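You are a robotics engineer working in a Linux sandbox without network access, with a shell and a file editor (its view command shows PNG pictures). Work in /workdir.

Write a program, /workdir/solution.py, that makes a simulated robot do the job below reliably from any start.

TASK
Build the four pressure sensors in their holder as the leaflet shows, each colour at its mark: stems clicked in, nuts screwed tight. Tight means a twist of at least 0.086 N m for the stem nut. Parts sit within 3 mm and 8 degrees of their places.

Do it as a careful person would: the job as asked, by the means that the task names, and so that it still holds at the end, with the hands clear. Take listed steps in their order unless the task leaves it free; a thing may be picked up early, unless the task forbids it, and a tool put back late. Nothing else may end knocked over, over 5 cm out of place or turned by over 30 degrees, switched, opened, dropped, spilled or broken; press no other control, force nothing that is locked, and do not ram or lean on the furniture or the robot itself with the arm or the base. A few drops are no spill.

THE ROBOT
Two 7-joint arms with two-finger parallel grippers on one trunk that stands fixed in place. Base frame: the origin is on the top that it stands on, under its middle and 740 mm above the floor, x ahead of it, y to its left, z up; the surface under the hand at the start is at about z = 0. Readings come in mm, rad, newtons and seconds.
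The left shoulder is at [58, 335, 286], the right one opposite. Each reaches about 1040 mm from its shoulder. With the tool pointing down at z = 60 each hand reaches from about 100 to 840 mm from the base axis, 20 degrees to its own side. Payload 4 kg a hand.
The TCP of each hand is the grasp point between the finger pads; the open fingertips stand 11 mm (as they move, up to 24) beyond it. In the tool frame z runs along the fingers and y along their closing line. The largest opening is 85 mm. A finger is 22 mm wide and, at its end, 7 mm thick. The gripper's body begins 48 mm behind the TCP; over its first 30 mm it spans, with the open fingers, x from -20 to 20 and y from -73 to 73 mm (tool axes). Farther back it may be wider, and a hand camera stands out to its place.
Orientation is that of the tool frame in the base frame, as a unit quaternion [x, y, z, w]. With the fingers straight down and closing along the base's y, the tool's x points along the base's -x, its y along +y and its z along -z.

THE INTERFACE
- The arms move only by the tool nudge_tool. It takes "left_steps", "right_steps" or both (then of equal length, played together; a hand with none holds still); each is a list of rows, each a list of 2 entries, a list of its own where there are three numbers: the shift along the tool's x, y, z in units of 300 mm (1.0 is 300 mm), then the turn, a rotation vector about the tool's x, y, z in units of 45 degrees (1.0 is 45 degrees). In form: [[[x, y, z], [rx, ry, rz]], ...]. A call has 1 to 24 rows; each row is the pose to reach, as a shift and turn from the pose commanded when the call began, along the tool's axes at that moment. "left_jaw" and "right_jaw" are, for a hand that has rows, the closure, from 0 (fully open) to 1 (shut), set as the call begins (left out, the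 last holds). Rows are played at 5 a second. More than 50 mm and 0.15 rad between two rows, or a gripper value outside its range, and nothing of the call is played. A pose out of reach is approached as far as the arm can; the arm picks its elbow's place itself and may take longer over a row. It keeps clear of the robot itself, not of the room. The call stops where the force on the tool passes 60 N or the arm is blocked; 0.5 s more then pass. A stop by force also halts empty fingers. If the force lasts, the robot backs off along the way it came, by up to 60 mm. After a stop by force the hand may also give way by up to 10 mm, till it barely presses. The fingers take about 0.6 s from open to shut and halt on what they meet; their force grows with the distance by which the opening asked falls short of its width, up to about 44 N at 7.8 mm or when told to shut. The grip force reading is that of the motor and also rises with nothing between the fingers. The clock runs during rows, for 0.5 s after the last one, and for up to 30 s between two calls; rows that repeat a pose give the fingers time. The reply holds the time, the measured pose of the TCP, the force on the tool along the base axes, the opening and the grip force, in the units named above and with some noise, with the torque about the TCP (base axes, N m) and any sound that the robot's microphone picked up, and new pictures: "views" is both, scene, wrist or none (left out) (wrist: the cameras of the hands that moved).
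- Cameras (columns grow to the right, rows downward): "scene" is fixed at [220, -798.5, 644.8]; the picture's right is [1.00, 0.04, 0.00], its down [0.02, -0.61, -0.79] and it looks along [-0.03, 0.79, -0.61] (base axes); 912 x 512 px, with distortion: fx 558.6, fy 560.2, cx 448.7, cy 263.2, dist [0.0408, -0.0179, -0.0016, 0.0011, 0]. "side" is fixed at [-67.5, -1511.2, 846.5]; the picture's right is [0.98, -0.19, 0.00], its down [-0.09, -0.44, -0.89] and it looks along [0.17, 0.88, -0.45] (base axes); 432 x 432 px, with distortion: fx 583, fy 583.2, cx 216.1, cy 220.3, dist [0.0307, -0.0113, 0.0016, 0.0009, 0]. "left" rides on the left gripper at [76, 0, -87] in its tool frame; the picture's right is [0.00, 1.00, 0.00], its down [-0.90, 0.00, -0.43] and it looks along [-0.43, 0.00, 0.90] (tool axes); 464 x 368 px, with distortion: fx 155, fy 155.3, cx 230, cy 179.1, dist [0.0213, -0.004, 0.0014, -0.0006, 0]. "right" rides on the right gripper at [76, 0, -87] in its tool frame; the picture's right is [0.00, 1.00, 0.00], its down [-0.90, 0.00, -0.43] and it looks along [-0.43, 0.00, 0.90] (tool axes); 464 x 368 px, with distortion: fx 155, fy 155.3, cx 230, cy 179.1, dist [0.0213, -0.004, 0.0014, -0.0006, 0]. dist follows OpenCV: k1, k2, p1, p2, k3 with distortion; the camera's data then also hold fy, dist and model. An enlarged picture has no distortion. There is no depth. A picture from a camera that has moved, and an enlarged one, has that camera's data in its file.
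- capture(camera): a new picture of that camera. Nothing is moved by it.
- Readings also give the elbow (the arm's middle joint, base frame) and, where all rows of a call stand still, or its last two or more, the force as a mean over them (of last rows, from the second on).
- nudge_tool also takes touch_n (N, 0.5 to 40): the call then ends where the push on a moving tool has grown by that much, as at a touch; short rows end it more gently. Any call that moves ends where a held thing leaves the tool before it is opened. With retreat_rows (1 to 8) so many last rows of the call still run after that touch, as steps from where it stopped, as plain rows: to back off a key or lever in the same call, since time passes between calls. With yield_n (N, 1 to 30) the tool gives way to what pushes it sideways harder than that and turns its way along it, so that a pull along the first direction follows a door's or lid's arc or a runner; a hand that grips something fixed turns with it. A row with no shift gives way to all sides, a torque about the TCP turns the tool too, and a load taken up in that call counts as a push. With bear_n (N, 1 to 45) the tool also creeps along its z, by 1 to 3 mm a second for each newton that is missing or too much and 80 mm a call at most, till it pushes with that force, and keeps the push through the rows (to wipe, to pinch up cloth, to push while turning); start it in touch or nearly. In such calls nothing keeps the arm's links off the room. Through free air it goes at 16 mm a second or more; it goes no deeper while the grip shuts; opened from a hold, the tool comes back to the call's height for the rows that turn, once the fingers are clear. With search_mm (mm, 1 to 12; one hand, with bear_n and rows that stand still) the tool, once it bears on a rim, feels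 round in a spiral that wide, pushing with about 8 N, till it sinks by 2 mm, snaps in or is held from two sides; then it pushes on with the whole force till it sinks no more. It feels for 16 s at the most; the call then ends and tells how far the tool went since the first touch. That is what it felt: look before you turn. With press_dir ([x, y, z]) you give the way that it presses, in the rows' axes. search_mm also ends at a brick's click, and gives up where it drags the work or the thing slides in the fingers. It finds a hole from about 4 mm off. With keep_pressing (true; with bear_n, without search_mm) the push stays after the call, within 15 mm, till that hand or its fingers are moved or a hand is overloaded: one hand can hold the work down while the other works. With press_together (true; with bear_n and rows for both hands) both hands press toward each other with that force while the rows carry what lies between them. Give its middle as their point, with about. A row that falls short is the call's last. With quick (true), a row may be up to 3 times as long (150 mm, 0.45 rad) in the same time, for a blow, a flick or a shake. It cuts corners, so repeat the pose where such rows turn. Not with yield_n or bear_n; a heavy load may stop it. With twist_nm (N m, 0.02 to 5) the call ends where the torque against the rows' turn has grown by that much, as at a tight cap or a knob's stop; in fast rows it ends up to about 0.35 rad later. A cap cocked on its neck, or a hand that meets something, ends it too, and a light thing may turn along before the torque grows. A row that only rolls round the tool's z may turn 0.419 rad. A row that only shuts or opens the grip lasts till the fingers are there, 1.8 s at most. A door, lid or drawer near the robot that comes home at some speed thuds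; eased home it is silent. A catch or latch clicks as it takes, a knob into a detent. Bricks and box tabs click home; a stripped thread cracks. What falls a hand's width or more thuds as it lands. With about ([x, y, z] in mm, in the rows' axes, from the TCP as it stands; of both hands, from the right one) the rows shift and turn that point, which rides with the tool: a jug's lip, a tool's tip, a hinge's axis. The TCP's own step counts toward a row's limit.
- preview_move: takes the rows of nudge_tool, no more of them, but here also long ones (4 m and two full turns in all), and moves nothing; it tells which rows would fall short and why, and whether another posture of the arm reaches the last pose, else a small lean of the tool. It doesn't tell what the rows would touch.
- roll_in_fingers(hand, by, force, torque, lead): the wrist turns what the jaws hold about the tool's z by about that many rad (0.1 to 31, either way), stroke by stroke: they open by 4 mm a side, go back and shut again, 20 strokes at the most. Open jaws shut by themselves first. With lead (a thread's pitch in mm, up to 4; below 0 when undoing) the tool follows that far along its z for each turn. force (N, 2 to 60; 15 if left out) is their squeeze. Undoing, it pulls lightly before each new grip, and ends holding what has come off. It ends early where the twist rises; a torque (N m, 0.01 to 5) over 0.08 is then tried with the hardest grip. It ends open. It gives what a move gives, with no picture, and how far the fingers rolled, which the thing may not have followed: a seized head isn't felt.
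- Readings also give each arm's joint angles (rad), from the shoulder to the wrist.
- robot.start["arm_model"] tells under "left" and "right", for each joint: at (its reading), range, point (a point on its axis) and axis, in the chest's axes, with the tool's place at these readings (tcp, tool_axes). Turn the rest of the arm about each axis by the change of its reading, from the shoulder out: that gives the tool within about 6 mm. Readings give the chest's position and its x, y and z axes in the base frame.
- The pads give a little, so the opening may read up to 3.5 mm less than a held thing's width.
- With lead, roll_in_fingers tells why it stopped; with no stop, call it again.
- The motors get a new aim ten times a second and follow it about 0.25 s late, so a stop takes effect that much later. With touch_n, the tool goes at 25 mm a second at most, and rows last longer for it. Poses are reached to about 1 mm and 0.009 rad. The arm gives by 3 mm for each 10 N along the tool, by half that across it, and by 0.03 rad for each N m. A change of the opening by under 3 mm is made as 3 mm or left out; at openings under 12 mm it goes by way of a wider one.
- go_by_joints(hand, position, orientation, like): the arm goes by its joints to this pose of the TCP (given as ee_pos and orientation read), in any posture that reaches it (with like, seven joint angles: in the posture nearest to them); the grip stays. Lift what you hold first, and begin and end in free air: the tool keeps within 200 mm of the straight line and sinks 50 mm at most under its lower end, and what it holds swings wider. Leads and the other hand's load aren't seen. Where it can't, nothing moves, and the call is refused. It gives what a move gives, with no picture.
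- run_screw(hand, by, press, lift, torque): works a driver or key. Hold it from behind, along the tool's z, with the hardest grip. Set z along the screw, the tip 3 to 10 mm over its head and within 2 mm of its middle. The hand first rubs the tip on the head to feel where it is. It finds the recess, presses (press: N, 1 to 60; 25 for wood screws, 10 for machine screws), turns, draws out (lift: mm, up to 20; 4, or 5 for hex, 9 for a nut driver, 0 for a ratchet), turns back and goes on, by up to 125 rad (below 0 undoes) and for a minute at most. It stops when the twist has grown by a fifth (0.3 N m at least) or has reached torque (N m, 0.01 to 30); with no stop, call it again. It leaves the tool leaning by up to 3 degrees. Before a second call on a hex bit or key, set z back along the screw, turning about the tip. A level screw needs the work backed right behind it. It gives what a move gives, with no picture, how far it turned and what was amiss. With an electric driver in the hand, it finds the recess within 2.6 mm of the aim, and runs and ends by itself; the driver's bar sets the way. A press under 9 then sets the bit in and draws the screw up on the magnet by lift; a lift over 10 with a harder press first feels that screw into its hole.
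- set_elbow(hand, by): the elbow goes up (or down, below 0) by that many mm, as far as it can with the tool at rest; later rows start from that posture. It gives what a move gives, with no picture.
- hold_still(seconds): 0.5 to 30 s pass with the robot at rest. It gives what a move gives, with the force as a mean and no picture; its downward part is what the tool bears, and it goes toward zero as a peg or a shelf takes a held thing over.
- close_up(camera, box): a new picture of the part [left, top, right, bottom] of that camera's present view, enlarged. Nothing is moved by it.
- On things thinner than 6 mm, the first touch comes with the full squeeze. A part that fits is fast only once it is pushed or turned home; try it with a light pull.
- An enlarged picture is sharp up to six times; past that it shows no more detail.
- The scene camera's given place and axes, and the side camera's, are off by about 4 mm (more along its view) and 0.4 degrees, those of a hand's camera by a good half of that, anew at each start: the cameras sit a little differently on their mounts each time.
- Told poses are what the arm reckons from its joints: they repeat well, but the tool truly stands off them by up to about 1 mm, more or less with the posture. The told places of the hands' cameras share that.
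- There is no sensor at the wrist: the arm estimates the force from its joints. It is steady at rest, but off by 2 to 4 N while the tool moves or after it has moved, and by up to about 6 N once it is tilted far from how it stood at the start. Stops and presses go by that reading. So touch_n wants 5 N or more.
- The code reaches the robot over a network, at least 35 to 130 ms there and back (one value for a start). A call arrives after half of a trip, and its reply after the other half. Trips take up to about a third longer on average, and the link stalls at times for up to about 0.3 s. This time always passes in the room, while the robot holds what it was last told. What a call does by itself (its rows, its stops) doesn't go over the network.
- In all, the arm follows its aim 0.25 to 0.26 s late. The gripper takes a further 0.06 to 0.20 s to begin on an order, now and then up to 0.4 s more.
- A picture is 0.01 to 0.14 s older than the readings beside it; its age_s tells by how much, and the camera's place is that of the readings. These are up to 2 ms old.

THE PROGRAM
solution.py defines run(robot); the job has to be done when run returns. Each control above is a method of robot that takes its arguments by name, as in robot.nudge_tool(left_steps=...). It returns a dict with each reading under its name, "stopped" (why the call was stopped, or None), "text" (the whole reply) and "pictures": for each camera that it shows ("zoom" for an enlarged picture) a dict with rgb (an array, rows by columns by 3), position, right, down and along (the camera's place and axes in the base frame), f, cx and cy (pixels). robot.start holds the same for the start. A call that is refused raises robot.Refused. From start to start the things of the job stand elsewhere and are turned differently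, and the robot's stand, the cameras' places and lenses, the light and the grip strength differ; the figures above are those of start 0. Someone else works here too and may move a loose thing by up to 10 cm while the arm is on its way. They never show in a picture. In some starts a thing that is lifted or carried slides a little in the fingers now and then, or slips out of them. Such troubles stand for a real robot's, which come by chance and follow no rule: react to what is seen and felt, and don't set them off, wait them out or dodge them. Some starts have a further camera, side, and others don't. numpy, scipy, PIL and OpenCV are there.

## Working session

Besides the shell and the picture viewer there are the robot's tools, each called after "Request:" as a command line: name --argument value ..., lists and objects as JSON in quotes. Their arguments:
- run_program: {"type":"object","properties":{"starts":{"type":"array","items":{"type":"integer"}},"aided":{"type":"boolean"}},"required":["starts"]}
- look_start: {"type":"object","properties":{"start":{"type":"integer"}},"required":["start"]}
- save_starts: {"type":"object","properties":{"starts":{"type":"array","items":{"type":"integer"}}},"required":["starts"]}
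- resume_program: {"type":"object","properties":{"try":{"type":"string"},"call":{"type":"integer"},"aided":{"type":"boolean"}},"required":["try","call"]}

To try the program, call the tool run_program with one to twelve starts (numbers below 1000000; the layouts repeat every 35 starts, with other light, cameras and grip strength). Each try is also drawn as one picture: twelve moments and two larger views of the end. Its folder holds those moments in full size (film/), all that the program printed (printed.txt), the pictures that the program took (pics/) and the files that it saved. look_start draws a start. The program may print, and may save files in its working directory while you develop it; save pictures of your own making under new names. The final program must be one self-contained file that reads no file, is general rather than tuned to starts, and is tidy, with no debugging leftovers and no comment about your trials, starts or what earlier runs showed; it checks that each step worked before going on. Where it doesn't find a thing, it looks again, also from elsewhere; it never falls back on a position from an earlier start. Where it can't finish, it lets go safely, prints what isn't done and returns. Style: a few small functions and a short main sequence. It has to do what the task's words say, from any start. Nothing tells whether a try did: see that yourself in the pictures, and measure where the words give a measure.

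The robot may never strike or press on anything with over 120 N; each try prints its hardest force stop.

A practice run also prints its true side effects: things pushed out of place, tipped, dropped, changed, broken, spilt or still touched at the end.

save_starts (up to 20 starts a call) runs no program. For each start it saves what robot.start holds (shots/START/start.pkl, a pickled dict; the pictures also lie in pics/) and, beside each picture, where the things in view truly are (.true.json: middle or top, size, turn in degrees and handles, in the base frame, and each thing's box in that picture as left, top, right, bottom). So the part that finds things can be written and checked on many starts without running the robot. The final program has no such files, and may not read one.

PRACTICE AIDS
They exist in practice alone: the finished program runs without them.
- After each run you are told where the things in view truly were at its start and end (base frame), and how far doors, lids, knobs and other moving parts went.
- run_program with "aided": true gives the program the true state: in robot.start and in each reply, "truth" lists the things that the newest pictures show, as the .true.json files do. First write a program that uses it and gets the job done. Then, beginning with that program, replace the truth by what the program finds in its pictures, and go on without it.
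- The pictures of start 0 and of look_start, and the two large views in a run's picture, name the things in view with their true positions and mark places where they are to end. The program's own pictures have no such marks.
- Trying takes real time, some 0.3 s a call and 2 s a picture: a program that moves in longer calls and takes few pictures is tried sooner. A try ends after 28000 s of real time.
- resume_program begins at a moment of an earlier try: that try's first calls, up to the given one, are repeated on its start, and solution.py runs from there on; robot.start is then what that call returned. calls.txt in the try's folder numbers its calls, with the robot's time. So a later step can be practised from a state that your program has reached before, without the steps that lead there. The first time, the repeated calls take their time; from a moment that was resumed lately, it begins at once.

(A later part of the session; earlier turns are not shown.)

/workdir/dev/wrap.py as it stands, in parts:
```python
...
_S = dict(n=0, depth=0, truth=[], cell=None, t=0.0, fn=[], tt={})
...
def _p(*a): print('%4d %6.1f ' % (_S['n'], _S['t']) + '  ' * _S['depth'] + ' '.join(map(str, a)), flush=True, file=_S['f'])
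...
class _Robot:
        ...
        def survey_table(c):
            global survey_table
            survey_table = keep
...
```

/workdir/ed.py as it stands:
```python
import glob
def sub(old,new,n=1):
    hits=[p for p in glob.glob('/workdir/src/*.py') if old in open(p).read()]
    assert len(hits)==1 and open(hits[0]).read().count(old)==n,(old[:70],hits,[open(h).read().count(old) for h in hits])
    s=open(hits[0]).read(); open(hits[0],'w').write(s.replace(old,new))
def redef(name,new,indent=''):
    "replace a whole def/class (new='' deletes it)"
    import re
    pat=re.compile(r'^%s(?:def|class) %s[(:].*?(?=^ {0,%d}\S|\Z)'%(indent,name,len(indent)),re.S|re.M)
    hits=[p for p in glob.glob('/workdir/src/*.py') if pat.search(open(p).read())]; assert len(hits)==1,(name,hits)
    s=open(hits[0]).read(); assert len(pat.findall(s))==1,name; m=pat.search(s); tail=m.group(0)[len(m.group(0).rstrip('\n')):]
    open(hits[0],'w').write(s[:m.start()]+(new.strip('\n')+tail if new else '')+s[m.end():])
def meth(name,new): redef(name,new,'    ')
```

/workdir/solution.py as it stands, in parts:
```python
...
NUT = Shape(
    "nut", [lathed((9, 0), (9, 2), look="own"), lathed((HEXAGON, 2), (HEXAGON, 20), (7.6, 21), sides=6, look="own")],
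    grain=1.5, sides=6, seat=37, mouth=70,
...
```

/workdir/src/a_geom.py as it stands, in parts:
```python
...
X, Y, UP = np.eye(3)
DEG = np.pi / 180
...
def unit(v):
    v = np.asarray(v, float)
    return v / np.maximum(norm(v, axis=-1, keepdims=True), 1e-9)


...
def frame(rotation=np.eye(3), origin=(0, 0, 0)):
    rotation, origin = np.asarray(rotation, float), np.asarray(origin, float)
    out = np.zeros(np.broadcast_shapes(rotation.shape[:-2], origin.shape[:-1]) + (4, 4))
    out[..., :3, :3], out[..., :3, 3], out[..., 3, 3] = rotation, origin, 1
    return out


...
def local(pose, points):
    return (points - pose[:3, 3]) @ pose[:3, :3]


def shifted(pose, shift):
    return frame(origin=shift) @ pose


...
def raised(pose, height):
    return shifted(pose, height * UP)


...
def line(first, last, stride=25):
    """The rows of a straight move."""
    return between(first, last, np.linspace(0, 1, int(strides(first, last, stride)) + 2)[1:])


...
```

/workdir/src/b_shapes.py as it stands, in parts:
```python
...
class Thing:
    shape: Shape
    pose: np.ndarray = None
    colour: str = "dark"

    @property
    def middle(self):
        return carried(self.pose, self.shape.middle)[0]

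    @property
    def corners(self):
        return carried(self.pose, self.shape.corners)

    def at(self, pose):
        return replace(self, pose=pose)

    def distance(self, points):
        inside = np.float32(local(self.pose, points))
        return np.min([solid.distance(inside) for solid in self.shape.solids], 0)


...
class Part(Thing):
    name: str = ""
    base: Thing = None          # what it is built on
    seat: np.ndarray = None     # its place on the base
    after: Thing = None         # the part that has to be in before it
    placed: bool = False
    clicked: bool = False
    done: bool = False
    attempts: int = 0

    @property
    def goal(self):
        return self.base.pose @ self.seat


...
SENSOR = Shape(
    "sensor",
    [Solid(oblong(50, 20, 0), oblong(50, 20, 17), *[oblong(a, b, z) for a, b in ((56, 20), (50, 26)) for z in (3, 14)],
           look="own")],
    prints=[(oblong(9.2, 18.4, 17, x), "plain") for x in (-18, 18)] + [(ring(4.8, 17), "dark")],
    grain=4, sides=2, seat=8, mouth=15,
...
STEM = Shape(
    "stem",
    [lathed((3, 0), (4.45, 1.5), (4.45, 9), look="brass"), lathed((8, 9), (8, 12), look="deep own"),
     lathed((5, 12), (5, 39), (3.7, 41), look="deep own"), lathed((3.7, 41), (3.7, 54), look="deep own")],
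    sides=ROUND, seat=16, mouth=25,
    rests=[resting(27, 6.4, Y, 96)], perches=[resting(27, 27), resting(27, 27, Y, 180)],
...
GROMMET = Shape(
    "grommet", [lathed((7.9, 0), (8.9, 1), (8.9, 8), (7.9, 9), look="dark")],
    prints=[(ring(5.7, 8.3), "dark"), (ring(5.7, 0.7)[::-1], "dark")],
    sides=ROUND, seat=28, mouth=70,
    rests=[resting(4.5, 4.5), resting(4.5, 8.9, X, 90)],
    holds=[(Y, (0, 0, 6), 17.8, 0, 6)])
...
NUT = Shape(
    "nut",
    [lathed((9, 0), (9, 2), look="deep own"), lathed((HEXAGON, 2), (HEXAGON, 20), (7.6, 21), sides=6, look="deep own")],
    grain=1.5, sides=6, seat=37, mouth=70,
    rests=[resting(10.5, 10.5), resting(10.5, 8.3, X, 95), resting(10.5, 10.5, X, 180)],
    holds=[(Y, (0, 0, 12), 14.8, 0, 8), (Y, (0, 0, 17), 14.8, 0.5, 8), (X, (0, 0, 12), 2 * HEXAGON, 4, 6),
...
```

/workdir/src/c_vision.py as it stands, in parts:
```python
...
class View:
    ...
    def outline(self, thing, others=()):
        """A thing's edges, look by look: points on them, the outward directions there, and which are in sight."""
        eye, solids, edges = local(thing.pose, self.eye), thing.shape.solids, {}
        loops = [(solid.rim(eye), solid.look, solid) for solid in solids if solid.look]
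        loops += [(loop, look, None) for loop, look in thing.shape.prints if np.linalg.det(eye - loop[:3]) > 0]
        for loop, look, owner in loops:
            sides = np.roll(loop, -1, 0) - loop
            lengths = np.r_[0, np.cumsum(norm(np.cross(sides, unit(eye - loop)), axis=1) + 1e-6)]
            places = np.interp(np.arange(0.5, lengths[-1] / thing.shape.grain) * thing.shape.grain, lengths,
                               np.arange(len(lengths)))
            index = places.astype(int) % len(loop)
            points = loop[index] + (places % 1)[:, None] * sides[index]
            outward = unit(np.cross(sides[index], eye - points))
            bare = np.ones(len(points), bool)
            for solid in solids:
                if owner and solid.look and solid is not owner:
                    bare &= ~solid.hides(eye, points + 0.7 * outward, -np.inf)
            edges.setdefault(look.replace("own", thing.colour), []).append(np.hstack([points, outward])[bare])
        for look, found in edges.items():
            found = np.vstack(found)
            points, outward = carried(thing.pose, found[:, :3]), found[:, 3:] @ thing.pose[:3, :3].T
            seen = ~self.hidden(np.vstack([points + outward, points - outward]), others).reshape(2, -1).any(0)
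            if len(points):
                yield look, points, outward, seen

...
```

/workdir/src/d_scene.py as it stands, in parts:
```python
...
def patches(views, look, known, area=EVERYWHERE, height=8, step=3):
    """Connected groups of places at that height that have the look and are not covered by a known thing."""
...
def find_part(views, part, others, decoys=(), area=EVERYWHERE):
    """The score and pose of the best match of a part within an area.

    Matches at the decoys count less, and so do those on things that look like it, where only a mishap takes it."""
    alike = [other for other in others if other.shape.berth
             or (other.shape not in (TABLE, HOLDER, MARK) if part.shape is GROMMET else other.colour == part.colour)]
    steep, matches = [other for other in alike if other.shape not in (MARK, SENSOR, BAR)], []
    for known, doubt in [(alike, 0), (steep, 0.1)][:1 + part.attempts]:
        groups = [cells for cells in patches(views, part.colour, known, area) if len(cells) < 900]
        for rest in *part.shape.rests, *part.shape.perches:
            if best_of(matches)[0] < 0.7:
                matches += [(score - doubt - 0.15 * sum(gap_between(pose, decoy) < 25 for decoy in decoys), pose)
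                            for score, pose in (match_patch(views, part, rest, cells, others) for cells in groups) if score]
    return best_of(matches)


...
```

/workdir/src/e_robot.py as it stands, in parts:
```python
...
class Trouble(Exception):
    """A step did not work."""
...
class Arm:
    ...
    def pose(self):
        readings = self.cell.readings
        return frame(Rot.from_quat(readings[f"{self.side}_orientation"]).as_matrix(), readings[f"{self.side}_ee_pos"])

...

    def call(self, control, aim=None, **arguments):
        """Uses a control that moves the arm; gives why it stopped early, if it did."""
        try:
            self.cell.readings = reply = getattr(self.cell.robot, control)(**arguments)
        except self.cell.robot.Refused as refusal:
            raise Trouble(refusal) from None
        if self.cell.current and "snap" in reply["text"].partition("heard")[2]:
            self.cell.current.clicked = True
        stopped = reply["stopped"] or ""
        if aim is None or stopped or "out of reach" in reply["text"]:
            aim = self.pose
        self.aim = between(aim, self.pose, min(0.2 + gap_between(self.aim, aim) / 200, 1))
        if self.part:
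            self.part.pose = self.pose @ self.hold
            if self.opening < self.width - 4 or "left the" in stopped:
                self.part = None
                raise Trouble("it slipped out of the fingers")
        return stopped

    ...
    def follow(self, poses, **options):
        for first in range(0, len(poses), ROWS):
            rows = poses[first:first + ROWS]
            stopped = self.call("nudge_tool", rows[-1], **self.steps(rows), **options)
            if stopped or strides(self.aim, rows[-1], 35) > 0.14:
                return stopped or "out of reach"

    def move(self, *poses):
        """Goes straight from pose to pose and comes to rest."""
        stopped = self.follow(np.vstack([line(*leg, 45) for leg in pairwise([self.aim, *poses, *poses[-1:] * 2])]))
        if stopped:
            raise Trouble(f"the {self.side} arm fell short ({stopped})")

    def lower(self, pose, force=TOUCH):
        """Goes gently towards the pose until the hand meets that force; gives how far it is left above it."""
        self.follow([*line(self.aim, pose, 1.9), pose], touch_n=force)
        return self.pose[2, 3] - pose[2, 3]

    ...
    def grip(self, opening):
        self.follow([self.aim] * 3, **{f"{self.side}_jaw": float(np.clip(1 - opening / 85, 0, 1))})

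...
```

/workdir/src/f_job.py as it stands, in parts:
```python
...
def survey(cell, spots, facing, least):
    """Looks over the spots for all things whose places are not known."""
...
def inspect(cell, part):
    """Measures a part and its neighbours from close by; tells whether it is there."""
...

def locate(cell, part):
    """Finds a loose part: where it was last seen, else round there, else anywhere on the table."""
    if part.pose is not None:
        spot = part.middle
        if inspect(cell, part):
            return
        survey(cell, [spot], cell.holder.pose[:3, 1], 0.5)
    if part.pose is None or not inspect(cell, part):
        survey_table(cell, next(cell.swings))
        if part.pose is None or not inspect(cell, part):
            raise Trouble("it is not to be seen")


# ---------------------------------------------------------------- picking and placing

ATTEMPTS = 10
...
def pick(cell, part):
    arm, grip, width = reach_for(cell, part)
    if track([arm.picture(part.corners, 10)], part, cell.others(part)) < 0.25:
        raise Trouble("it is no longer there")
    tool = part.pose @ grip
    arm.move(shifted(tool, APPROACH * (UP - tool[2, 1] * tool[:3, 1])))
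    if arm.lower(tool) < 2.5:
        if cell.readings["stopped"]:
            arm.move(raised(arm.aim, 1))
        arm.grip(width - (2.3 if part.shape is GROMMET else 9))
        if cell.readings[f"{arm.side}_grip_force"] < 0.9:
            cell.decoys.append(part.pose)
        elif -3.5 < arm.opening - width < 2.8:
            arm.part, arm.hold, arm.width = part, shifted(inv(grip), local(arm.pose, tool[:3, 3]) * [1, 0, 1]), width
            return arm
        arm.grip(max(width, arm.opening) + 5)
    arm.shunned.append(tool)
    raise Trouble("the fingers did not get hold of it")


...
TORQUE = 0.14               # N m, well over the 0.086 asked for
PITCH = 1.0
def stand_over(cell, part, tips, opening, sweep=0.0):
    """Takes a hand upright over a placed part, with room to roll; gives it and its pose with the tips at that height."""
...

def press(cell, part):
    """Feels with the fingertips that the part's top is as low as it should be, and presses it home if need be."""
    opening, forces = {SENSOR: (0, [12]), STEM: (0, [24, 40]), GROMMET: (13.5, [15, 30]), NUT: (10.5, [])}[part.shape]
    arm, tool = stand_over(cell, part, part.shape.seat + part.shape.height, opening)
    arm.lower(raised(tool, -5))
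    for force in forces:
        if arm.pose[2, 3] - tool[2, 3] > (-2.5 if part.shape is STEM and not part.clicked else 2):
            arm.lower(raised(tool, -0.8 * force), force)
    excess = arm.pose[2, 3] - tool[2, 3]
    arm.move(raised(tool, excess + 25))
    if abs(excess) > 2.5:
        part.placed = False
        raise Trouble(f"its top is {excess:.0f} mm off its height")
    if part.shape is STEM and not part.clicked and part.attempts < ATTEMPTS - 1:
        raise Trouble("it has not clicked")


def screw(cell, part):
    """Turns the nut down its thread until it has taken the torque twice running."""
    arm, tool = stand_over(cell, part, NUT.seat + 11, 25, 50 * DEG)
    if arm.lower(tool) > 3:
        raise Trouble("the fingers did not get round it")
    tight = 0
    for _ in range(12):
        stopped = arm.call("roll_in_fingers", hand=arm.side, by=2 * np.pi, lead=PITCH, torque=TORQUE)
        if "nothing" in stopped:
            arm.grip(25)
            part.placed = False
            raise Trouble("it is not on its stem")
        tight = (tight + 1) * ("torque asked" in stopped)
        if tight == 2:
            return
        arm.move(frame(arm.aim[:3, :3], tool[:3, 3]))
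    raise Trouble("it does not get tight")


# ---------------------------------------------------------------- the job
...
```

```bash
cd /workdir && cat > tmp/a.py <<'E'
from ed import *
redef('locate','''
def locate(cell, part):
    """Finds a loose part: where it was last seen, else round there, else anywhere on the table."""
    if part.pose is not None:
        spot = part.middle
        if inspect(cell, part):
            return
        survey(cell, [spot], cell.holder.pose[:3, 1], 0.5)
    if part.pose is None or not inspect(cell, part):
        survey_table(cell, next(cell.swings))
        if part.pose is None or not inspect(cell, part):
            for twin in cell.parts:     # it may have fallen into a seat, so those are to be felt next
                twin.placed |= part.lifted and (twin.shape, twin.colour) == (part.shape, part.colour)
            raise Trouble("it is not to be seen")
''')
sub('''    placed: bool = False
''','''    lifted: bool = False
    placed: bool = False
''')
sub('''            arm.part, arm.hold, arm.width = part, shifted(inv(grip), local(arm.pose, tool[:3, 3]) * [1, 0, 1]), width
''','''            arm.part, arm.hold, arm.width = part, shifted(inv(grip), local(arm.pose, tool[:3, 3]) * [1, 0, 1]), width
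            part.lifted = True
''')
redef('press','''
def press(cell, part):
    """Feels with the fingertips that the part's top is as low as it should be, and presses it home if need be."""
    opening, forces = {SENSOR: (0, [12]), STEM: (0, [24, 40]), GROMMET: (13.5, [15, 30]), NUT: (10.5, [])}[part.shape]
    arm, tool = stand_over(cell, part, part.shape.seat + part.shape.height, opening)
    give = 0.8 * UP + 0.15 * unit((tool[:3, 3] - arm.links.shoulder) * [1, 1, 0])     # of the arm, for each newton
    arm.lower(raised(tool, -5))
    for force in forces:
        if arm.pose[2, 3] - tool[2, 3] > (-2.5 if part.shape is STEM and not part.clicked else 2):
            arm.lower(shifted(tool, -force * give), force)
    excess = arm.pose[2, 3] - tool[2, 3]
    arm.move(raised(arm.aim, 25))
    if abs(excess) > 2.5:
        part.placed = part.shape is STEM and part.clicked
        raise Trouble(f"its top is {excess:.0f} mm off its height")
    part.pose = part.pose if part.shape is SENSOR else part.goal
    if part.shape is STEM and not part.clicked and part.attempts < ATTEMPTS - 1:
        raise Trouble("it has not clicked")
''')
redef('screw','''
def screw(cell, part):
    """Turns the nut down its thread until it has taken the torque twice running."""
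    arm, tool = stand_over(cell, part, NUT.seat + 11, 25, 50 * DEG)
    if arm.lower(tool) > 3:
        raise Trouble("the fingers did not get round it")
    arm.grip(12.5)
    if arm.squeeze < 5:
        part.placed = False
        raise Trouble("it is not on its stem")
    tight = 0
    for _ in range(12):
        stopped = arm.call("roll_in_fingers", hand=arm.side, by=2 * np.pi, lead=PITCH, torque=TORQUE)
        tight = (tight + 1) * ("torque asked" in stopped)
        if tight == 2:
            return
        arm.move(frame(arm.aim[:3, :3], tool[:3, 3]))
    raise Trouble("it does not get tight")
''')
sub('''    def call(self, control, aim=None''','''    @property
    def squeeze(self):
        return self.cell.readings[f"{self.side}_grip_force"]

    def call(self, control, aim=None''')
sub('''cell.readings[f"{arm.side}_grip_force"] < 0.9''','''arm.squeeze < 0.9''')
E
python3 - < tmp/a.py; ./tb 019_start5 "> screw" 0 22 1 210; cat > dev/chaos.py <<'E'

_MAXT = 70
_rng = np.random.default_rng()
_move, _drops = Arm.move, {}
def _chaos(self, *poses):
    part = self.part
    if part and _S['fn'][-1].startswith('carry') and _drops.get(part.name, 0) < 1 and norm((poses[-1] @ self.hold - part.goal)[:2, 3]) < 5:
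        rows = np.vstack([line(*leg, 20) for leg in pairwise([self.aim, *poses])])
        d = norm(((rows @ self.hold) - part.goal)[:, :2, 3], axis=1); want = _rng.uniform(0, 1) ** 1.3 * 110
        k = max(int(np.argmax(d <= want)) if (d <= want).any() else len(d) - 1, 1)
        if (rows[k] @ self.hold)[2, 3] > 25:
            _drops[part.name] = _drops.get(part.name, 0) + 1
            _move(self, *rows[:k])
            self.part = None; part.pose = self.pose @ self.hold
            _p('CHAOS drop', part.name, 'at', local(part.goal, part.pose[:3, 3]))
            rest = [*rows[k:k + 3 * int(_rng.integers(0, 3)) + 1]]
            if rest[-1][2, 3] < self.aim[2, 3] - 5: rest = [self.aim]
            self.follow(rest + rest[-1:] * 2, **{f"{self.side}_jaw": float(np.clip(1 - (self.opening + 6) / 85, 0, 1))})
            raise Trouble("it slipped out of the fingers")
    _move(self, *poses)
Arm.move = _chaos
E
cat > dev/fast.py <<'E'

def screw(cell, part):
    arm, tool = stand_over(cell, part, NUT.seat + 11, 25, 50 * DEG)
    if arm.lower(tool) > 3: raise Trouble("the fingers did not get round it")
    arm.grip(12.5); ok = arm.squeeze >= 5; arm.grip(25)
    if not ok:
        part.placed = False
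        raise Trouble("it is not on its stem")
    part.pose = part.goal
_press = press
def press(cell, part):
    if part.shape is not NUT: _press(cell, part)
_MAXT = 22
E
sed -i 's/dev\/wrap.py $1 >/dev\/wrap.py "$@" >/' mk; ./mk dev/fast.py dev/chaos.py; python3 t_all.py "range(35)" 2>&1 | cut -c1-220
```

```text
 541 771.2 > screw red sensors nut
 541 771.2 > stand_over red sensors nut
 543 774.2 . nudge l 12 [380.9 176. 109.5] F [0.6 -1. 0.8] Tz -0.04 o25.9 g0 
 544 775.4 . nudge l 3 {left_jaw: 0.71} [380.9 176. 109.5] F [0.6 -1.1 0.8] Tz -0.03 o25.9 g0 
 545 775.4 < track red sensor 0.75 [380.7 175.5 16.5] ax[1. 0. 0.] ERR[0.7 0.5 -0.5] 
 546 776.6 . nudge l 3 [381. 175.9 100.5] F [0.2 -1.2 1.4] Tz 0.04 o25.9 g0 
 546 776.6 < stand_over red sensors nut left,[380.7 175.5 72. ] 
 546 776.6 tilt 0 q [0.54 0.43 0.13 2.1 -0.09 0.62 1.74]
 547 780.6 . nudge l 17 {touch_n: 6} [381.2 175.6 72. ] F [1.7 -0.2 1.6] Tz 0.17 o25.9 g0 
 548 812.6 . roll_ l 0 {by: 6.28, lead: 1.0, torque: 0.14} [379.7 174.8 70.9] F [0.4 -0.4 -0.1] Tz -0.06 o24.8 g0 fingers rolled: 6.283 | strokes: 4
 549 813.8 . nudge l 3 [380.7 175.4 71.8] F [0.5 -1.2 -0.2] Tz -0.06 o24.8 g0 
 550 845.1 . roll_ l 0 {by: 6.28, lead: 1.0, torque: 0.14} [381. 175.9 71.4] F [0.6 -0.9 -0.3] Tz 0.00 o22.9 g0 fingers rolled: 6.283 | strokes: 4
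 551 846.2 . nudge l 3 [381. 175.9 71.3] F [0.1 -1.1 -0.2] Tz 0.00 o22.9 g0 
 552 877.9 . roll_ l 0 {by: 6.28, lead: 1.0, torque: 0.14} [380.6 175.2 71.7] F [-1.6 -0.4 -1.2] Tz -0.13 o22.9 g0 fingers rolled: 6.283 | strokes: 4
 553 879.1 . nudge l 3 [380.6 175.2 71.7] F [-1.5 -0.5 -1.1] Tz -0.14 o22.9 g0 
 554 910.7 . roll_ l 0 {by: 6.28, lead: 1.0, torque: 0.14} [379.7 174.8 70.9] F [-0.4 -1.4 -0.9] Tz 0.15 o22.9 g0 fingers rolled: 6.283 | strokes: 4
 555 911.8 . nudge l 3 [380.6 175.2 72. ] F [-1.2 -1.2 -0.8] Tz 0.12 o22.9 g0 
 556 943.4 . roll_ l 0 {by: 6.28, lead: 1.0, torque: 0.14} [379.6 175.5 71.5] F [-0.4 -1.6 0.3] Tz 0.16 o22.9 g0 fingers rolled: 6.283 | strokes: 4
 557 944.6 . nudge l 3 [381. 175.9 71.8] F [-1.6 -2.1 0.8] Tz 0.14 o22.9 g0 
 558 982.4 . roll_ l 0 {by: 6.28, lead: 1.0, torque: 0.14} [379.7 175. 72.1] F [0.6 0.2 0.9] Tz 0.08 o22.9 g0 fingers rolled: 5.637 | strokes: 5 | stopped: the twist at the wrist rose to the torque asked for
 559 983.6 . nudge l 3 [380.9 175.5 72.3] F [0.7 -1. -1.2] Tz 0.04 o22.9 g0 
 560 994.5 . roll_ l 0 {by: 6.28, lead: 1.0, torque: 0.14} [380.9 175.4 72.1] F [-0.6 -1.9 -0.5] Tz 0.14 o22.9 g0 fingers rolled: 0.017 | strokes: 2 | stopped: the twist at the wrist rose to the torque asked fo
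 560 994.5 > press red sensors nut
1508 solution.py
1 H0.97 -90 L0.68 B0.98 C- 4+6s
0 H0.95 -90 L0.78 B0.94 C0.82 [green stem 0.80 0.81 [-0. -1. -5.] tz-0.1] 4+9s
3 H0.95 -90 L0.70 B0.99 C0.56 [green stem 0.81 0.85 [ 2.  0. -5.] tz-0.1] 4+8s
2 H0.97 0 L0.78 B0.93 C- [dark grommet 0.61 0.86 [-0.  2. -0.] tz1.0] 6+9s
5 H0.96 -90 L0.73 B0.93 C0.54 4+8s
4 H0.93 -90 L0.72 B0.91 C0.71 [red stem 0.88 0.99 [-201.   13.   21.] tz1.0] [green stem 0.76 0.84 [-123.  -93.   21.] tz-1.0] [red nut 0.54 0.45 [165. -69.  -0.] tz1.0] [green nut 0.40 0.32 [113.  85.  -0.] tz1.0] 4+9s
7 H0.99 -90 L0.74 B0.98 C0.79 4+6s
6 H0.96 -90 L0.89 B0.95 C0.92 5+7s
8 H0.98 -90 L0.76 B0.96 C0.56 5+6s
9 H0.94 -90 L0.76 B0.97 C0.59 [green stem 0.87 0.99 [-143.  -19.   21.] tz1.0] [green nut 0.54 0.50 [119.  -3.   8.] tz1.0] 5+7s
10 H0.94 -90 L0.73 B0.91 C0.67 3+5s
11 H0.97 -90 L0.71 B0.96 C0.63 [green stem 0.71 0.83 [-101.  -37.   21.] tz1.0] [green nut 0.44 0.36 [136.  13.  15.] tz1.0] 4+9s
12 H0.94 -90 L0.72 B0.93 C0.59 [green stem 0.75 0.81 [-4. -5.  0.] tz-0.1] 3+7s
13 H0.91 -90 L0.73 B0.94 C0.57 [dark grommet 0.58 0.81 [ -24. -368.    4.] tz0.0] 3+7s
14 H0.96 -90 L0.74 B0.81 C0.57 3+6s
15 H0.98 -90 L0.72 B0.90 C0.78 3+8s
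16 H0.97 -90 L0.76 B0.96 C0.65 4+6s
17 H0.98 -90 L0.72 B0.96 C0.65 3+7s
18 H0.98 -90 L0.74 B0.99 C0.59 4+6s
19 H0.99 -90 L0.82 B0.99 C0.81 5+5s
20 H0.96 -90 L0.78 B0.96 C0.70 3+7s
21 H0.99 -90 L0.70 B0.94 C0.64 4+6s
22 H0.96 -90 L0.74 B0.97 C0.65 [green sensor 0.46 -1.00 [ -4. -20.  -0.] tz1.0] 3+7s
24 H0.96 -90 L0.71 B0.94 C0.65 [green stem 0.55 0.53 [ 2.  1. -5.] tz-0.1] 4+8s
23 H0.91 -90 L0.78 B0.88 C0.66 [yellow sensor 0.71 0.79 [ 1.  1. 19.] tz0.0] [green stem 0.72 0.75 [-157.    0.   21.] tz1.0] [green nut 0.52 0.40 [182. -50.  -0.] tz1.0] [dark grommet 0.61 0.85 [  8. -11.  -0.] tz1.0] 4
25 H0.99 -90 L0.83 B0.90 C0.90 5+6s
26 H0.96 -90 L0.77 B0.84 C0.66 4+7s
27 H0.96 -90 L0.71 B0.99 C0.57 [yellow nut 0.60 0.42 [ 4.  5. -0.] tz1.0] 4+7s
28 H0.97 0 L0.83 B0.91 C0.43 6+8s
29 H0.98 -90 L0.72 B0.96 C0.67 5+7s
30 H1.00 -90 L0.82 B0.98 C0.73 4+8s
31 H0.99 -90 L0.85 B0.99 C0.92 5+8s
32 H0.98 -90 L0.73 B0.91 C0.70 4+8s
34 H0.98 -90 L0.73 B0.88 C0.66 4+7s
33 H0.98 0 L0.70 B0.87 C- 7+8s
sensor 138 min [0.62 0.61] mean [ 0.85  0.9   0.19 -0.05 -0.5 ] std [0.08 0.08 0.96 0.88 0.  ]
stem 135 min [0.55 0.53] mean [0.84 0.86 0.07 0.11 0.19] std [0.08 0.1  1.07 1.02 0.88]
grommet 138 min [0.61 0.51] mean [ 0.89  0.85 -0.03  0.11 -0.5 ] std [0.08 0.1  0.99 0.81 0.  ]
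nut 135 min [0.6  0.42] mean [ 0.9   0.9  -0.12 -0.06 -0.5 ] std [0.07 0.08 1.13 1.03 0.  ]
```

```bash
cd /workdir && cat > tmp/a.py <<'E'
from ed import *
sub('''    for known, doubt in [(alike, 0), (steep, 0.1)][:1 + part.attempts]:
        groups = [cells for cells in patches(views, part.colour, known, area) if len(cells) < 900]
        for rest in *part.shape.rests, *part.shape.perches:''','''    for known, perches, doubt in [(alike, (), 0), (steep, part.shape.perches, 0.1)][:1 + part.attempts]:
        groups = [cells for cells in patches(views, part.colour, known, area) if len(cells) < 900]
        for rest in *part.shape.rests, *perches:''')
E
python3 - < tmp/a.py; python3 t_all.py "[0,3,12,13,22,23,24,27]" 2>&1 | cut -c1-220; mv src src_new; cp -r old/src_c7 src; python3 t_all.py "[0,3,12,13,22,23,24,27]" 2>&1 | cut -c1-220; rm -r src; mv src_new src
```

```text
3 H0.95 -90 L0.70 B0.99 C0.56 [green stem 0.81 0.85 [ 2.  0. -5.] tz-0.1] 4+8s
0 H0.95 -90 L0.78 B0.94 C0.82 [green stem 0.80 0.81 [-0. -1. -5.] tz-0.1] 4+8s
12 H0.94 -90 L0.72 B0.93 C0.59 [green stem 0.75 0.81 [-4. -5.  0.] tz-0.1] 3+7s
13 H0.91 -90 L0.73 B0.94 C0.57 [dark grommet 0.58 0.81 [ -24. -368.    4.] tz0.0] 4+7s
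22 H0.96 -90 L0.74 B0.97 C0.65 [green sensor 0.46 -1.00 [ -4. -20.  -0.] tz1.0] 3+7s
23 H0.91 -90 L0.78 B0.88 C0.66 [yellow sensor 0.71 0.79 [ 1.  1. 19.] tz0.0] [dark grommet 0.61 0.85 [  8. -11.  -0.] tz1.0] 4+12s
24 H0.96 -90 L0.71 B0.94 C0.65 [green stem 0.55 0.53 [ 2.  1. -5.] tz-0.1] 4+8s
27 H0.96 -90 L0.71 B0.99 C0.57 [yellow nut 0.60 0.42 [ 4.  5. -0.] tz1.0] 4+7s
sensor 30 min [0.62 0.61] mean [ 0.82  0.87  0.22 -0.14 -0.5 ] std [0.09 0.1  1.08 0.99 0.  ]
stem 32 min [0.55 0.53] mean [ 0.82  0.83 -0.04  0.3  -0.23] std [0.09 0.11 1.2  1.15 1.57]
grommet 30 min [0.69 0.62] mean [ 0.88  0.84  0.16  0.09 -0.5 ] std [0.09 0.1  0.74 0.95 0.  ]
nut 32 min [0.6  0.42] mean [ 0.89  0.89  0.02 -0.12 -0.5 ] std [0.07 0.1  0.99 1.22 0.  ]
3 H0.95 -90 L0.70 B0.99 C0.56 [green stem 0.82 0.84 [ 2.  0. -5.] tz-0.1] 4+7s
0 H0.95 -90 L0.78 B0.94 C0.82 [green stem 0.81 0.80 [-0. -1. -5.] tz-0.1] 4+8s
12 H0.94 -90 L0.72 B0.93 C0.59 3+6s
13 H0.91 -90 L0.73 B0.94 C0.57 [dark grommet 0.58 0.81 [ -24. -368.    4.] tz0.0] 4+7s
22 H0.96 -90 L0.74 B0.97 C0.65 [green sensor 0.46 -1.00 [ -4. -20.  -0.] tz1.0] 3+7s
23 H0.91 -90 L0.78 B0.88 C0.66 [yellow sensor 0.70 0.79 [ 1.  1. 19.] tz0.0] [dark grommet 0.60 0.86 [  8. -11.  -0.] tz1.0] 4+12s
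24 H0.96 -90 L0.71 B0.94 C0.65 [green stem 0.59 0.52 [ 2.  1. -5.] tz-0.1] 4+7s
27 H0.96 -90 L0.71 B0.99 C0.57 [yellow nut 0.59 0.48 [ 2.  5. -0.] tz1.0] 4+7s
sensor 30 min [0.62 0.61] mean [ 0.82  0.87  0.22 -0.14 -0.5 ] std [0.09 0.1  1.08 0.99 0.  ]
stem 32 min [0.59 0.52] mean [ 0.81  0.82  0.06  0.4  -0.23] std [0.09 0.11 0.96 0.77 1.57]
grommet 30 min [0.69 0.62] mean [ 0.88  0.84  0.16  0.09 -0.5 ] std [0.09 0.1  0.74 0.95 0.  ]
nut 32 min [0.59 0.48] mean [ 0.89  0.9  -0.03 -0.1  -0.5 ] std [0.08 0.09 0.77 1.21 0.  ]
```

```bash
cd /workdir && cat > tmp/a.py <<'E'
from ed import *
sub('look="deep own"','look="own"',5)
sub('''    "nut",
    [lathed''','''    "nut", [lathed''')
sub('''look.replace("own", thing.colour)''','''thing.look if look == "own" else look''')
sub('''    lifted: bool = False
''','')
sub('''    colour: str = "dark"

''','''    colour: str = "dark"
    lifted: bool = False

    @property
    def look(self):
        """Once it has been lifted, a metal part may lie on a paler thing of its own colour."""
        return f"deep {self.colour}" if self.lifted and self.shape in (STEM, NUT) else self.colour

''')
E
python3 - < tmp/a.py; cp old/scene*.pkl tmp/; ./mk dev/fast.py dev/chaos.py
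```

```text
1512 solution.py
```

Request:
run_program --starts '[6,7,8,14]' --aided true

```text
start 6: the program ran to its end; ended at 74 s after 69 calls; force stops 0; side effects: none; picture: runs/023_start6/film.png
truly, at the start (base frame, mm): wheel sensor middle [248.0, 260.0, 9.0], turned 99.0 degrees; rubber grommet middle [206.0, -72.0, 5.0], turned -78.0 degrees; wheel sensor middle [155.0, 422.0, 9.0], turned -94.0 degrees; rubber grommet middle [136.0, 106.0, 5.0], turned 140.0 degrees; wheel sensor middle [228.0, 324.0, 9.0], turned -68.0 degrees; rubber grommet middle [60.0, -81.0, 5.0], turned 98.0 degrees; wheel sensor middle [336.0, 443.0, 9.0], turned -12.0 degrees; rubber grommet middle [72.0, 202.0, 5.0], turned 144.0 degrees; sensor stem middle [305.0, -281.0, 34.0], turned -119.0 degrees; stem nut middle [90.0, -132.0, 11.0], turned 42.0 degrees; sensor stem middle [221.0, -307.0, 6.0], turned -107.0 degrees; stem nut middle [154.0, -167.0, 11.0], turned -126.0 degrees; sensor stem middle [322.0, -188.0, 6.0], turned -40.0 degrees; stem nut middle [136.0, -313.0, 11.0], turned 12.0 degrees; sensor stem middle [225.0, -227.0, 6.0], turned 11.0 degrees; stem nut middle [160.0, -5.0, 11.0], turned -31.0 degrees
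truly, at the end (base frame, mm): wheel sensor middle [248.0, 260.0, 9.0], turned 99.0 degrees; rubber grommet middle [206.0, -72.0, 5.0], turned -78.0 degrees; wheel sensor middle [155.0, 422.0, 9.0], turned -94.0 degrees; rubber grommet middle [136.0, 106.0, 5.0], turned 140.0 degrees; wheel sensor middle [228.0, 324.0, 9.0], turned -68.0 degrees; rubber grommet middle [60.0, -81.0, 5.0], turned 98.0 degrees; wheel sensor middle [336.0, 443.0, 9.0], turned -12.0 degrees; rubber grommet middle [72.0, 202.0, 5.0], turned 144.0 degrees; sensor stem middle [305.0, -281.0, 34.0], turned -119.0 degrees; stem nut middle [90.0, -132.0, 11.0], turned 42.0 degrees; sensor stem middle [221.0, -307.0, 6.0], turned -107.0 degrees; stem nut middle [154.0, -167.0, 11.0], turned -126.0 degrees; sensor stem middle [322.0, -188.0, 6.0], turned -40.0 degrees; stem nut middle [136.0, -313.0, 11.0], turned 12.0 degrees; sensor stem middle [225.0, -227.0, 6.0], turned 11.0 degrees; stem nut middle [160.0, -5.0, 11.0], turned -31.0 degrees
CRASH TypeError: can only concatenate str (not "Thing") to str
calls 69 sim 73 real 75 cpu 8 {}

start 7: the program ran to its end; ended at 73 s after 70 calls; force stops 0; side effects: none; picture: runs/023_start7/film.png
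truly, at the start (base frame, mm): wheel sensor middle [314.0, 259.0, 9.0], turned 153.0 degrees; rubber grommet middle [309.0, -4.0, 5.0], turned 165.0 degrees; wheel sensor middle [166.0, 343.0, 9.0], turned 149.0 degrees; rubber grommet middle [204.0, 12.0, 5.0], turned -173.0 degrees; wheel sensor middle [450.0, 232.0, 9.0], turned -76.0 degrees; rubber grommet middle [301.0, -122.0, 5.0], turned 14.0 degrees; wheel sensor middle [476.0, 299.0, 9.0], turned 5.0 degrees; rubber grommet middle [472.0, 151.0, 5.0], turned 60.0 degrees; sensor stem middle [327.0, -291.0, 6.0], turned -41.0 degrees; stem nut middle [192.0, -149.0, 11.0], turned 54.0 degrees; sensor stem middle [408.0, -330.0, 6.0], turned -20.0 degrees; stem nut middle [230.0, -239.0, 11.0], turned 0.0 degrees; sensor stem middle [384.0, -133.0, 14.0], turned -71.0 degrees; stem nut middle [264.0, -316.0, 11.0], turned -130.0 degrees; sensor stem middle [400.0, -167.0, 6.0], turned -120.0 degrees; stem nut middle [136.0, -25.0, 11.0], turned -62.0 degrees
truly, at the end (base frame, mm): wheel sensor middle [314.0, 259.0, 9.0], turned 153.0 degrees; rubber grommet middle [309.0, -4.0, 5.0], turned 165.0 degrees; wheel sensor middle [166.0, 343.0, 9.0], turned 149.0 degrees; rubber grommet middle [204.0, 12.0, 5.0], turned -173.0 degrees; wheel sensor middle [450.0, 232.0, 9.0], turned -76.0 degrees; rubber grommet middle [301.0, -122.0, 5.0], turned 14.0 degrees; wheel sensor middle [476.0, 299.0, 9.0], turned 5.0 degrees; rubber grommet middle [472.0, 151.0, 5.0], turned 60.0 degrees; sensor stem middle [327.0, -291.0, 6.0], turned -41.0 degrees; stem nut middle [192.0, -149.0, 11.0], turned 54.0 degrees; sensor stem middle [408.0, -330.0, 6.0], turned -20.0 degrees; stem nut middle [230.0, -239.0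, 11.0], turned 0.0 degrees; sensor stem middle [384.0, -133.0, 14.0], turned -71.0 degrees; stem nut middle [264.0, -316.0, 11.0], turned -130.0 degrees; sensor stem middle [400.0, -167.0, 6.0], turned -120.0 degrees; stem nut middle [136.0, -25.0, 11.0], turned -62.0 degrees
CRASH TypeError: can only concatenate str (not "Thing") to str
calls 70 sim 73 real 75 cpu 9 {}

start 8: the program ran to its end; ended at 74 s after 71 calls; force stops 0; side effects: none; picture: runs/023_start8/film.png
truly, at the start (base frame, mm): wheel sensor middle [247.0, 181.0, 9.0], turned -174.0 degrees; rubber grommet middle [401.0, 134.0, 5.0], turned -68.0 degrees; wheel sensor middle [151.0, 149.0, 9.0], turned 124.0 degrees; rubber grommet middle [198.0, -106.0, 5.0], turned -1.0 degrees; wheel sensor middle [271.0, 92.0, 9.0], turned -173.0 degrees; rubber grommet middle [465.0, -233.0, 5.0], turned -92.0 degrees; wheel sensor middle [407.0, 210.0, 9.0], turned -108.0 degrees; rubber grommet middle [213.0, -22.0, 5.0], turned 124.0 degrees; sensor stem middle [405.0, -405.0, 6.0], turned -71.0 degrees; stem nut middle [196.0, -277.0, 11.0], turned -113.0 degrees; sensor stem middle [441.0, -451.0, 6.0], turned -41.0 degrees; stem nut middle [266.0, -249.0, 11.0], turned 12.0 degrees; sensor stem middle [269.0, -154.0, 6.0], turned 143.0 degrees; stem nut middle [272.0, -389.0, 11.0], turned -75.0 degrees; sensor stem middle [344.0, -337.0, 6.0], turned 5.0 degrees; stem nut middle [151.0, -250.0, 11.0], turned -1.0 degrees
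truly, at the end (base frame, mm): wheel sensor middle [247.0, 181.0, 9.0], turned -174.0 degrees; rubber grommet middle [401.0, 134.0, 5.0], turned -68.0 degrees; wheel sensor middle [151.0, 149.0, 9.0], turned 124.0 degrees; rubber grommet middle [198.0, -106.0, 5.0], turned -1.0 degrees; wheel sensor middle [271.0, 92.0, 9.0], turned -173.0 degrees; rubber grommet middle [465.0, -233.0, 5.0], turned -92.0 degrees; wheel sensor middle [407.0, 210.0, 9.0], turned -108.0 degrees; rubber grommet middle [213.0, -22.0, 5.0], turned 124.0 degrees; sensor stem middle [405.0, -405.0, 6.0], turned -71.0 degrees; stem nut middle [196.0, -277.0, 11.0], turned -113.0 degrees; sensor stem middle [441.0, -451.0, 6.0], turned -41.0 degrees; stem nut middle [266.0, -249.0, 11.0], turned 12.0 degrees; sensor stem middle [269.0, -154.0, 6.0], turned 143.0 degrees; stem nut middle [272.0, -389.0, 11.0], turned -75.0 degrees; sensor stem middle [344.0, -337.0, 6.0], turned 5.0 degrees; stem nut middle [151.0, -250.0, 11.0], turned -1.0 degrees
CRASH TypeError: can only concatenate str (not "Thing") to str
calls 71 sim 74 real 73 cpu 9 {}

start 14: the program ran to its end; ended at 74 s after 71 calls; force stops 0; side effects: none; picture: runs/023_start14/film.png
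truly, at the start (base frame, mm): wheel sensor middle [204.0, 34.0, 9.0], turned -11.0 degrees; rubber grommet middle [151.0, 50.0, 5.0], turned -22.0 degrees; wheel sensor middle [295.0, 266.0, 9.0], turned 136.0 degrees; rubber grommet middle [449.0, 183.0, 5.0], turned -47.0 degrees; wheel sensor middle [315.0, 139.0, 9.0], turned 81.0 degrees; rubber grommet middle [244.0, -79.0, 5.0], turned -99.0 degrees; wheel sensor middle [523.0, 232.0, 9.0], turned -153.0 degrees; rubber grommet middle [477.0, -316.0, 5.0], turned -12.0 degrees; sensor stem middle [338.0, -381.0, 34.0], turned -106.0 degrees; stem nut middle [234.0, -392.0, 11.0], turned -30.0 degrees; sensor stem middle [369.0, -487.0, 6.0], turned -74.0 degrees; stem nut middle [169.0, -379.0, 11.0], turned 54.0 degrees; sensor stem middle [292.0, -278.0, 6.0], turned -130.0 degrees; stem nut middle [117.0, -504.0, 11.0], turned -132.0 degrees; sensor stem middle [318.0, -329.0, 6.0], turned 15.0 degrees; stem nut middle [175.0, -209.0, 11.0], turned -16.0 degrees
truly, at the end (base frame, mm): wheel sensor middle [204.0, 34.0, 9.0], turned -11.0 degrees; rubber grommet middle [151.0, 50.0, 5.0], turned -22.0 degrees; wheel sensor middle [295.0, 266.0, 9.0], turned 136.0 degrees; rubber grommet middle [449.0, 183.0, 5.0], turned -47.0 degrees; wheel sensor middle [315.0, 139.0, 9.0], turned 81.0 degrees; rubber grommet middle [244.0, -79.0, 5.0], turned -99.0 degrees; wheel sensor middle [523.0, 232.0, 9.0], turned -153.0 degrees; rubber grommet middle [477.0, -316.0, 5.0], turned -12.0 degrees; sensor stem middle [338.0, -381.0, 34.0], turned -106.0 degrees; stem nut middle [234.0, -392.0, 11.0], turned -30.0 degrees; sensor stem middle [369.0, -487.0, 6.0], turned -74.0 degrees; stem nut middle [169.0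, -379.0, 11.0], turned 54.0 degrees; sensor stem middle [292.0, -278.0, 6.0], turned -130.0 degrees; stem nut middle [117.0, -504.0, 11.0], turned -132.0 degrees; sensor stem middle [318.0, -329.0, 6.0], turned 15.0 degrees; stem nut middle [175.0, -209.0, 11.0], turned -16.0 degrees
CRASH TypeError: can only concatenate str (not "Thing") to str
calls 71 sim 73 real 74 cpu 8 {}
```

```bash
cd /workdir && cat > tmp/a.py <<'E'
from ed import *
sub('''    lifted: bool = False
''','''    lifted = False
''')
E
python3 - < tmp/a.py; ./mk dev/fast.py dev/chaos.py; python3 -m pyflakes solution.py 2>&1 | head -5
```

```text
1512 solution.py
python3.13: No module named pyflakes
```

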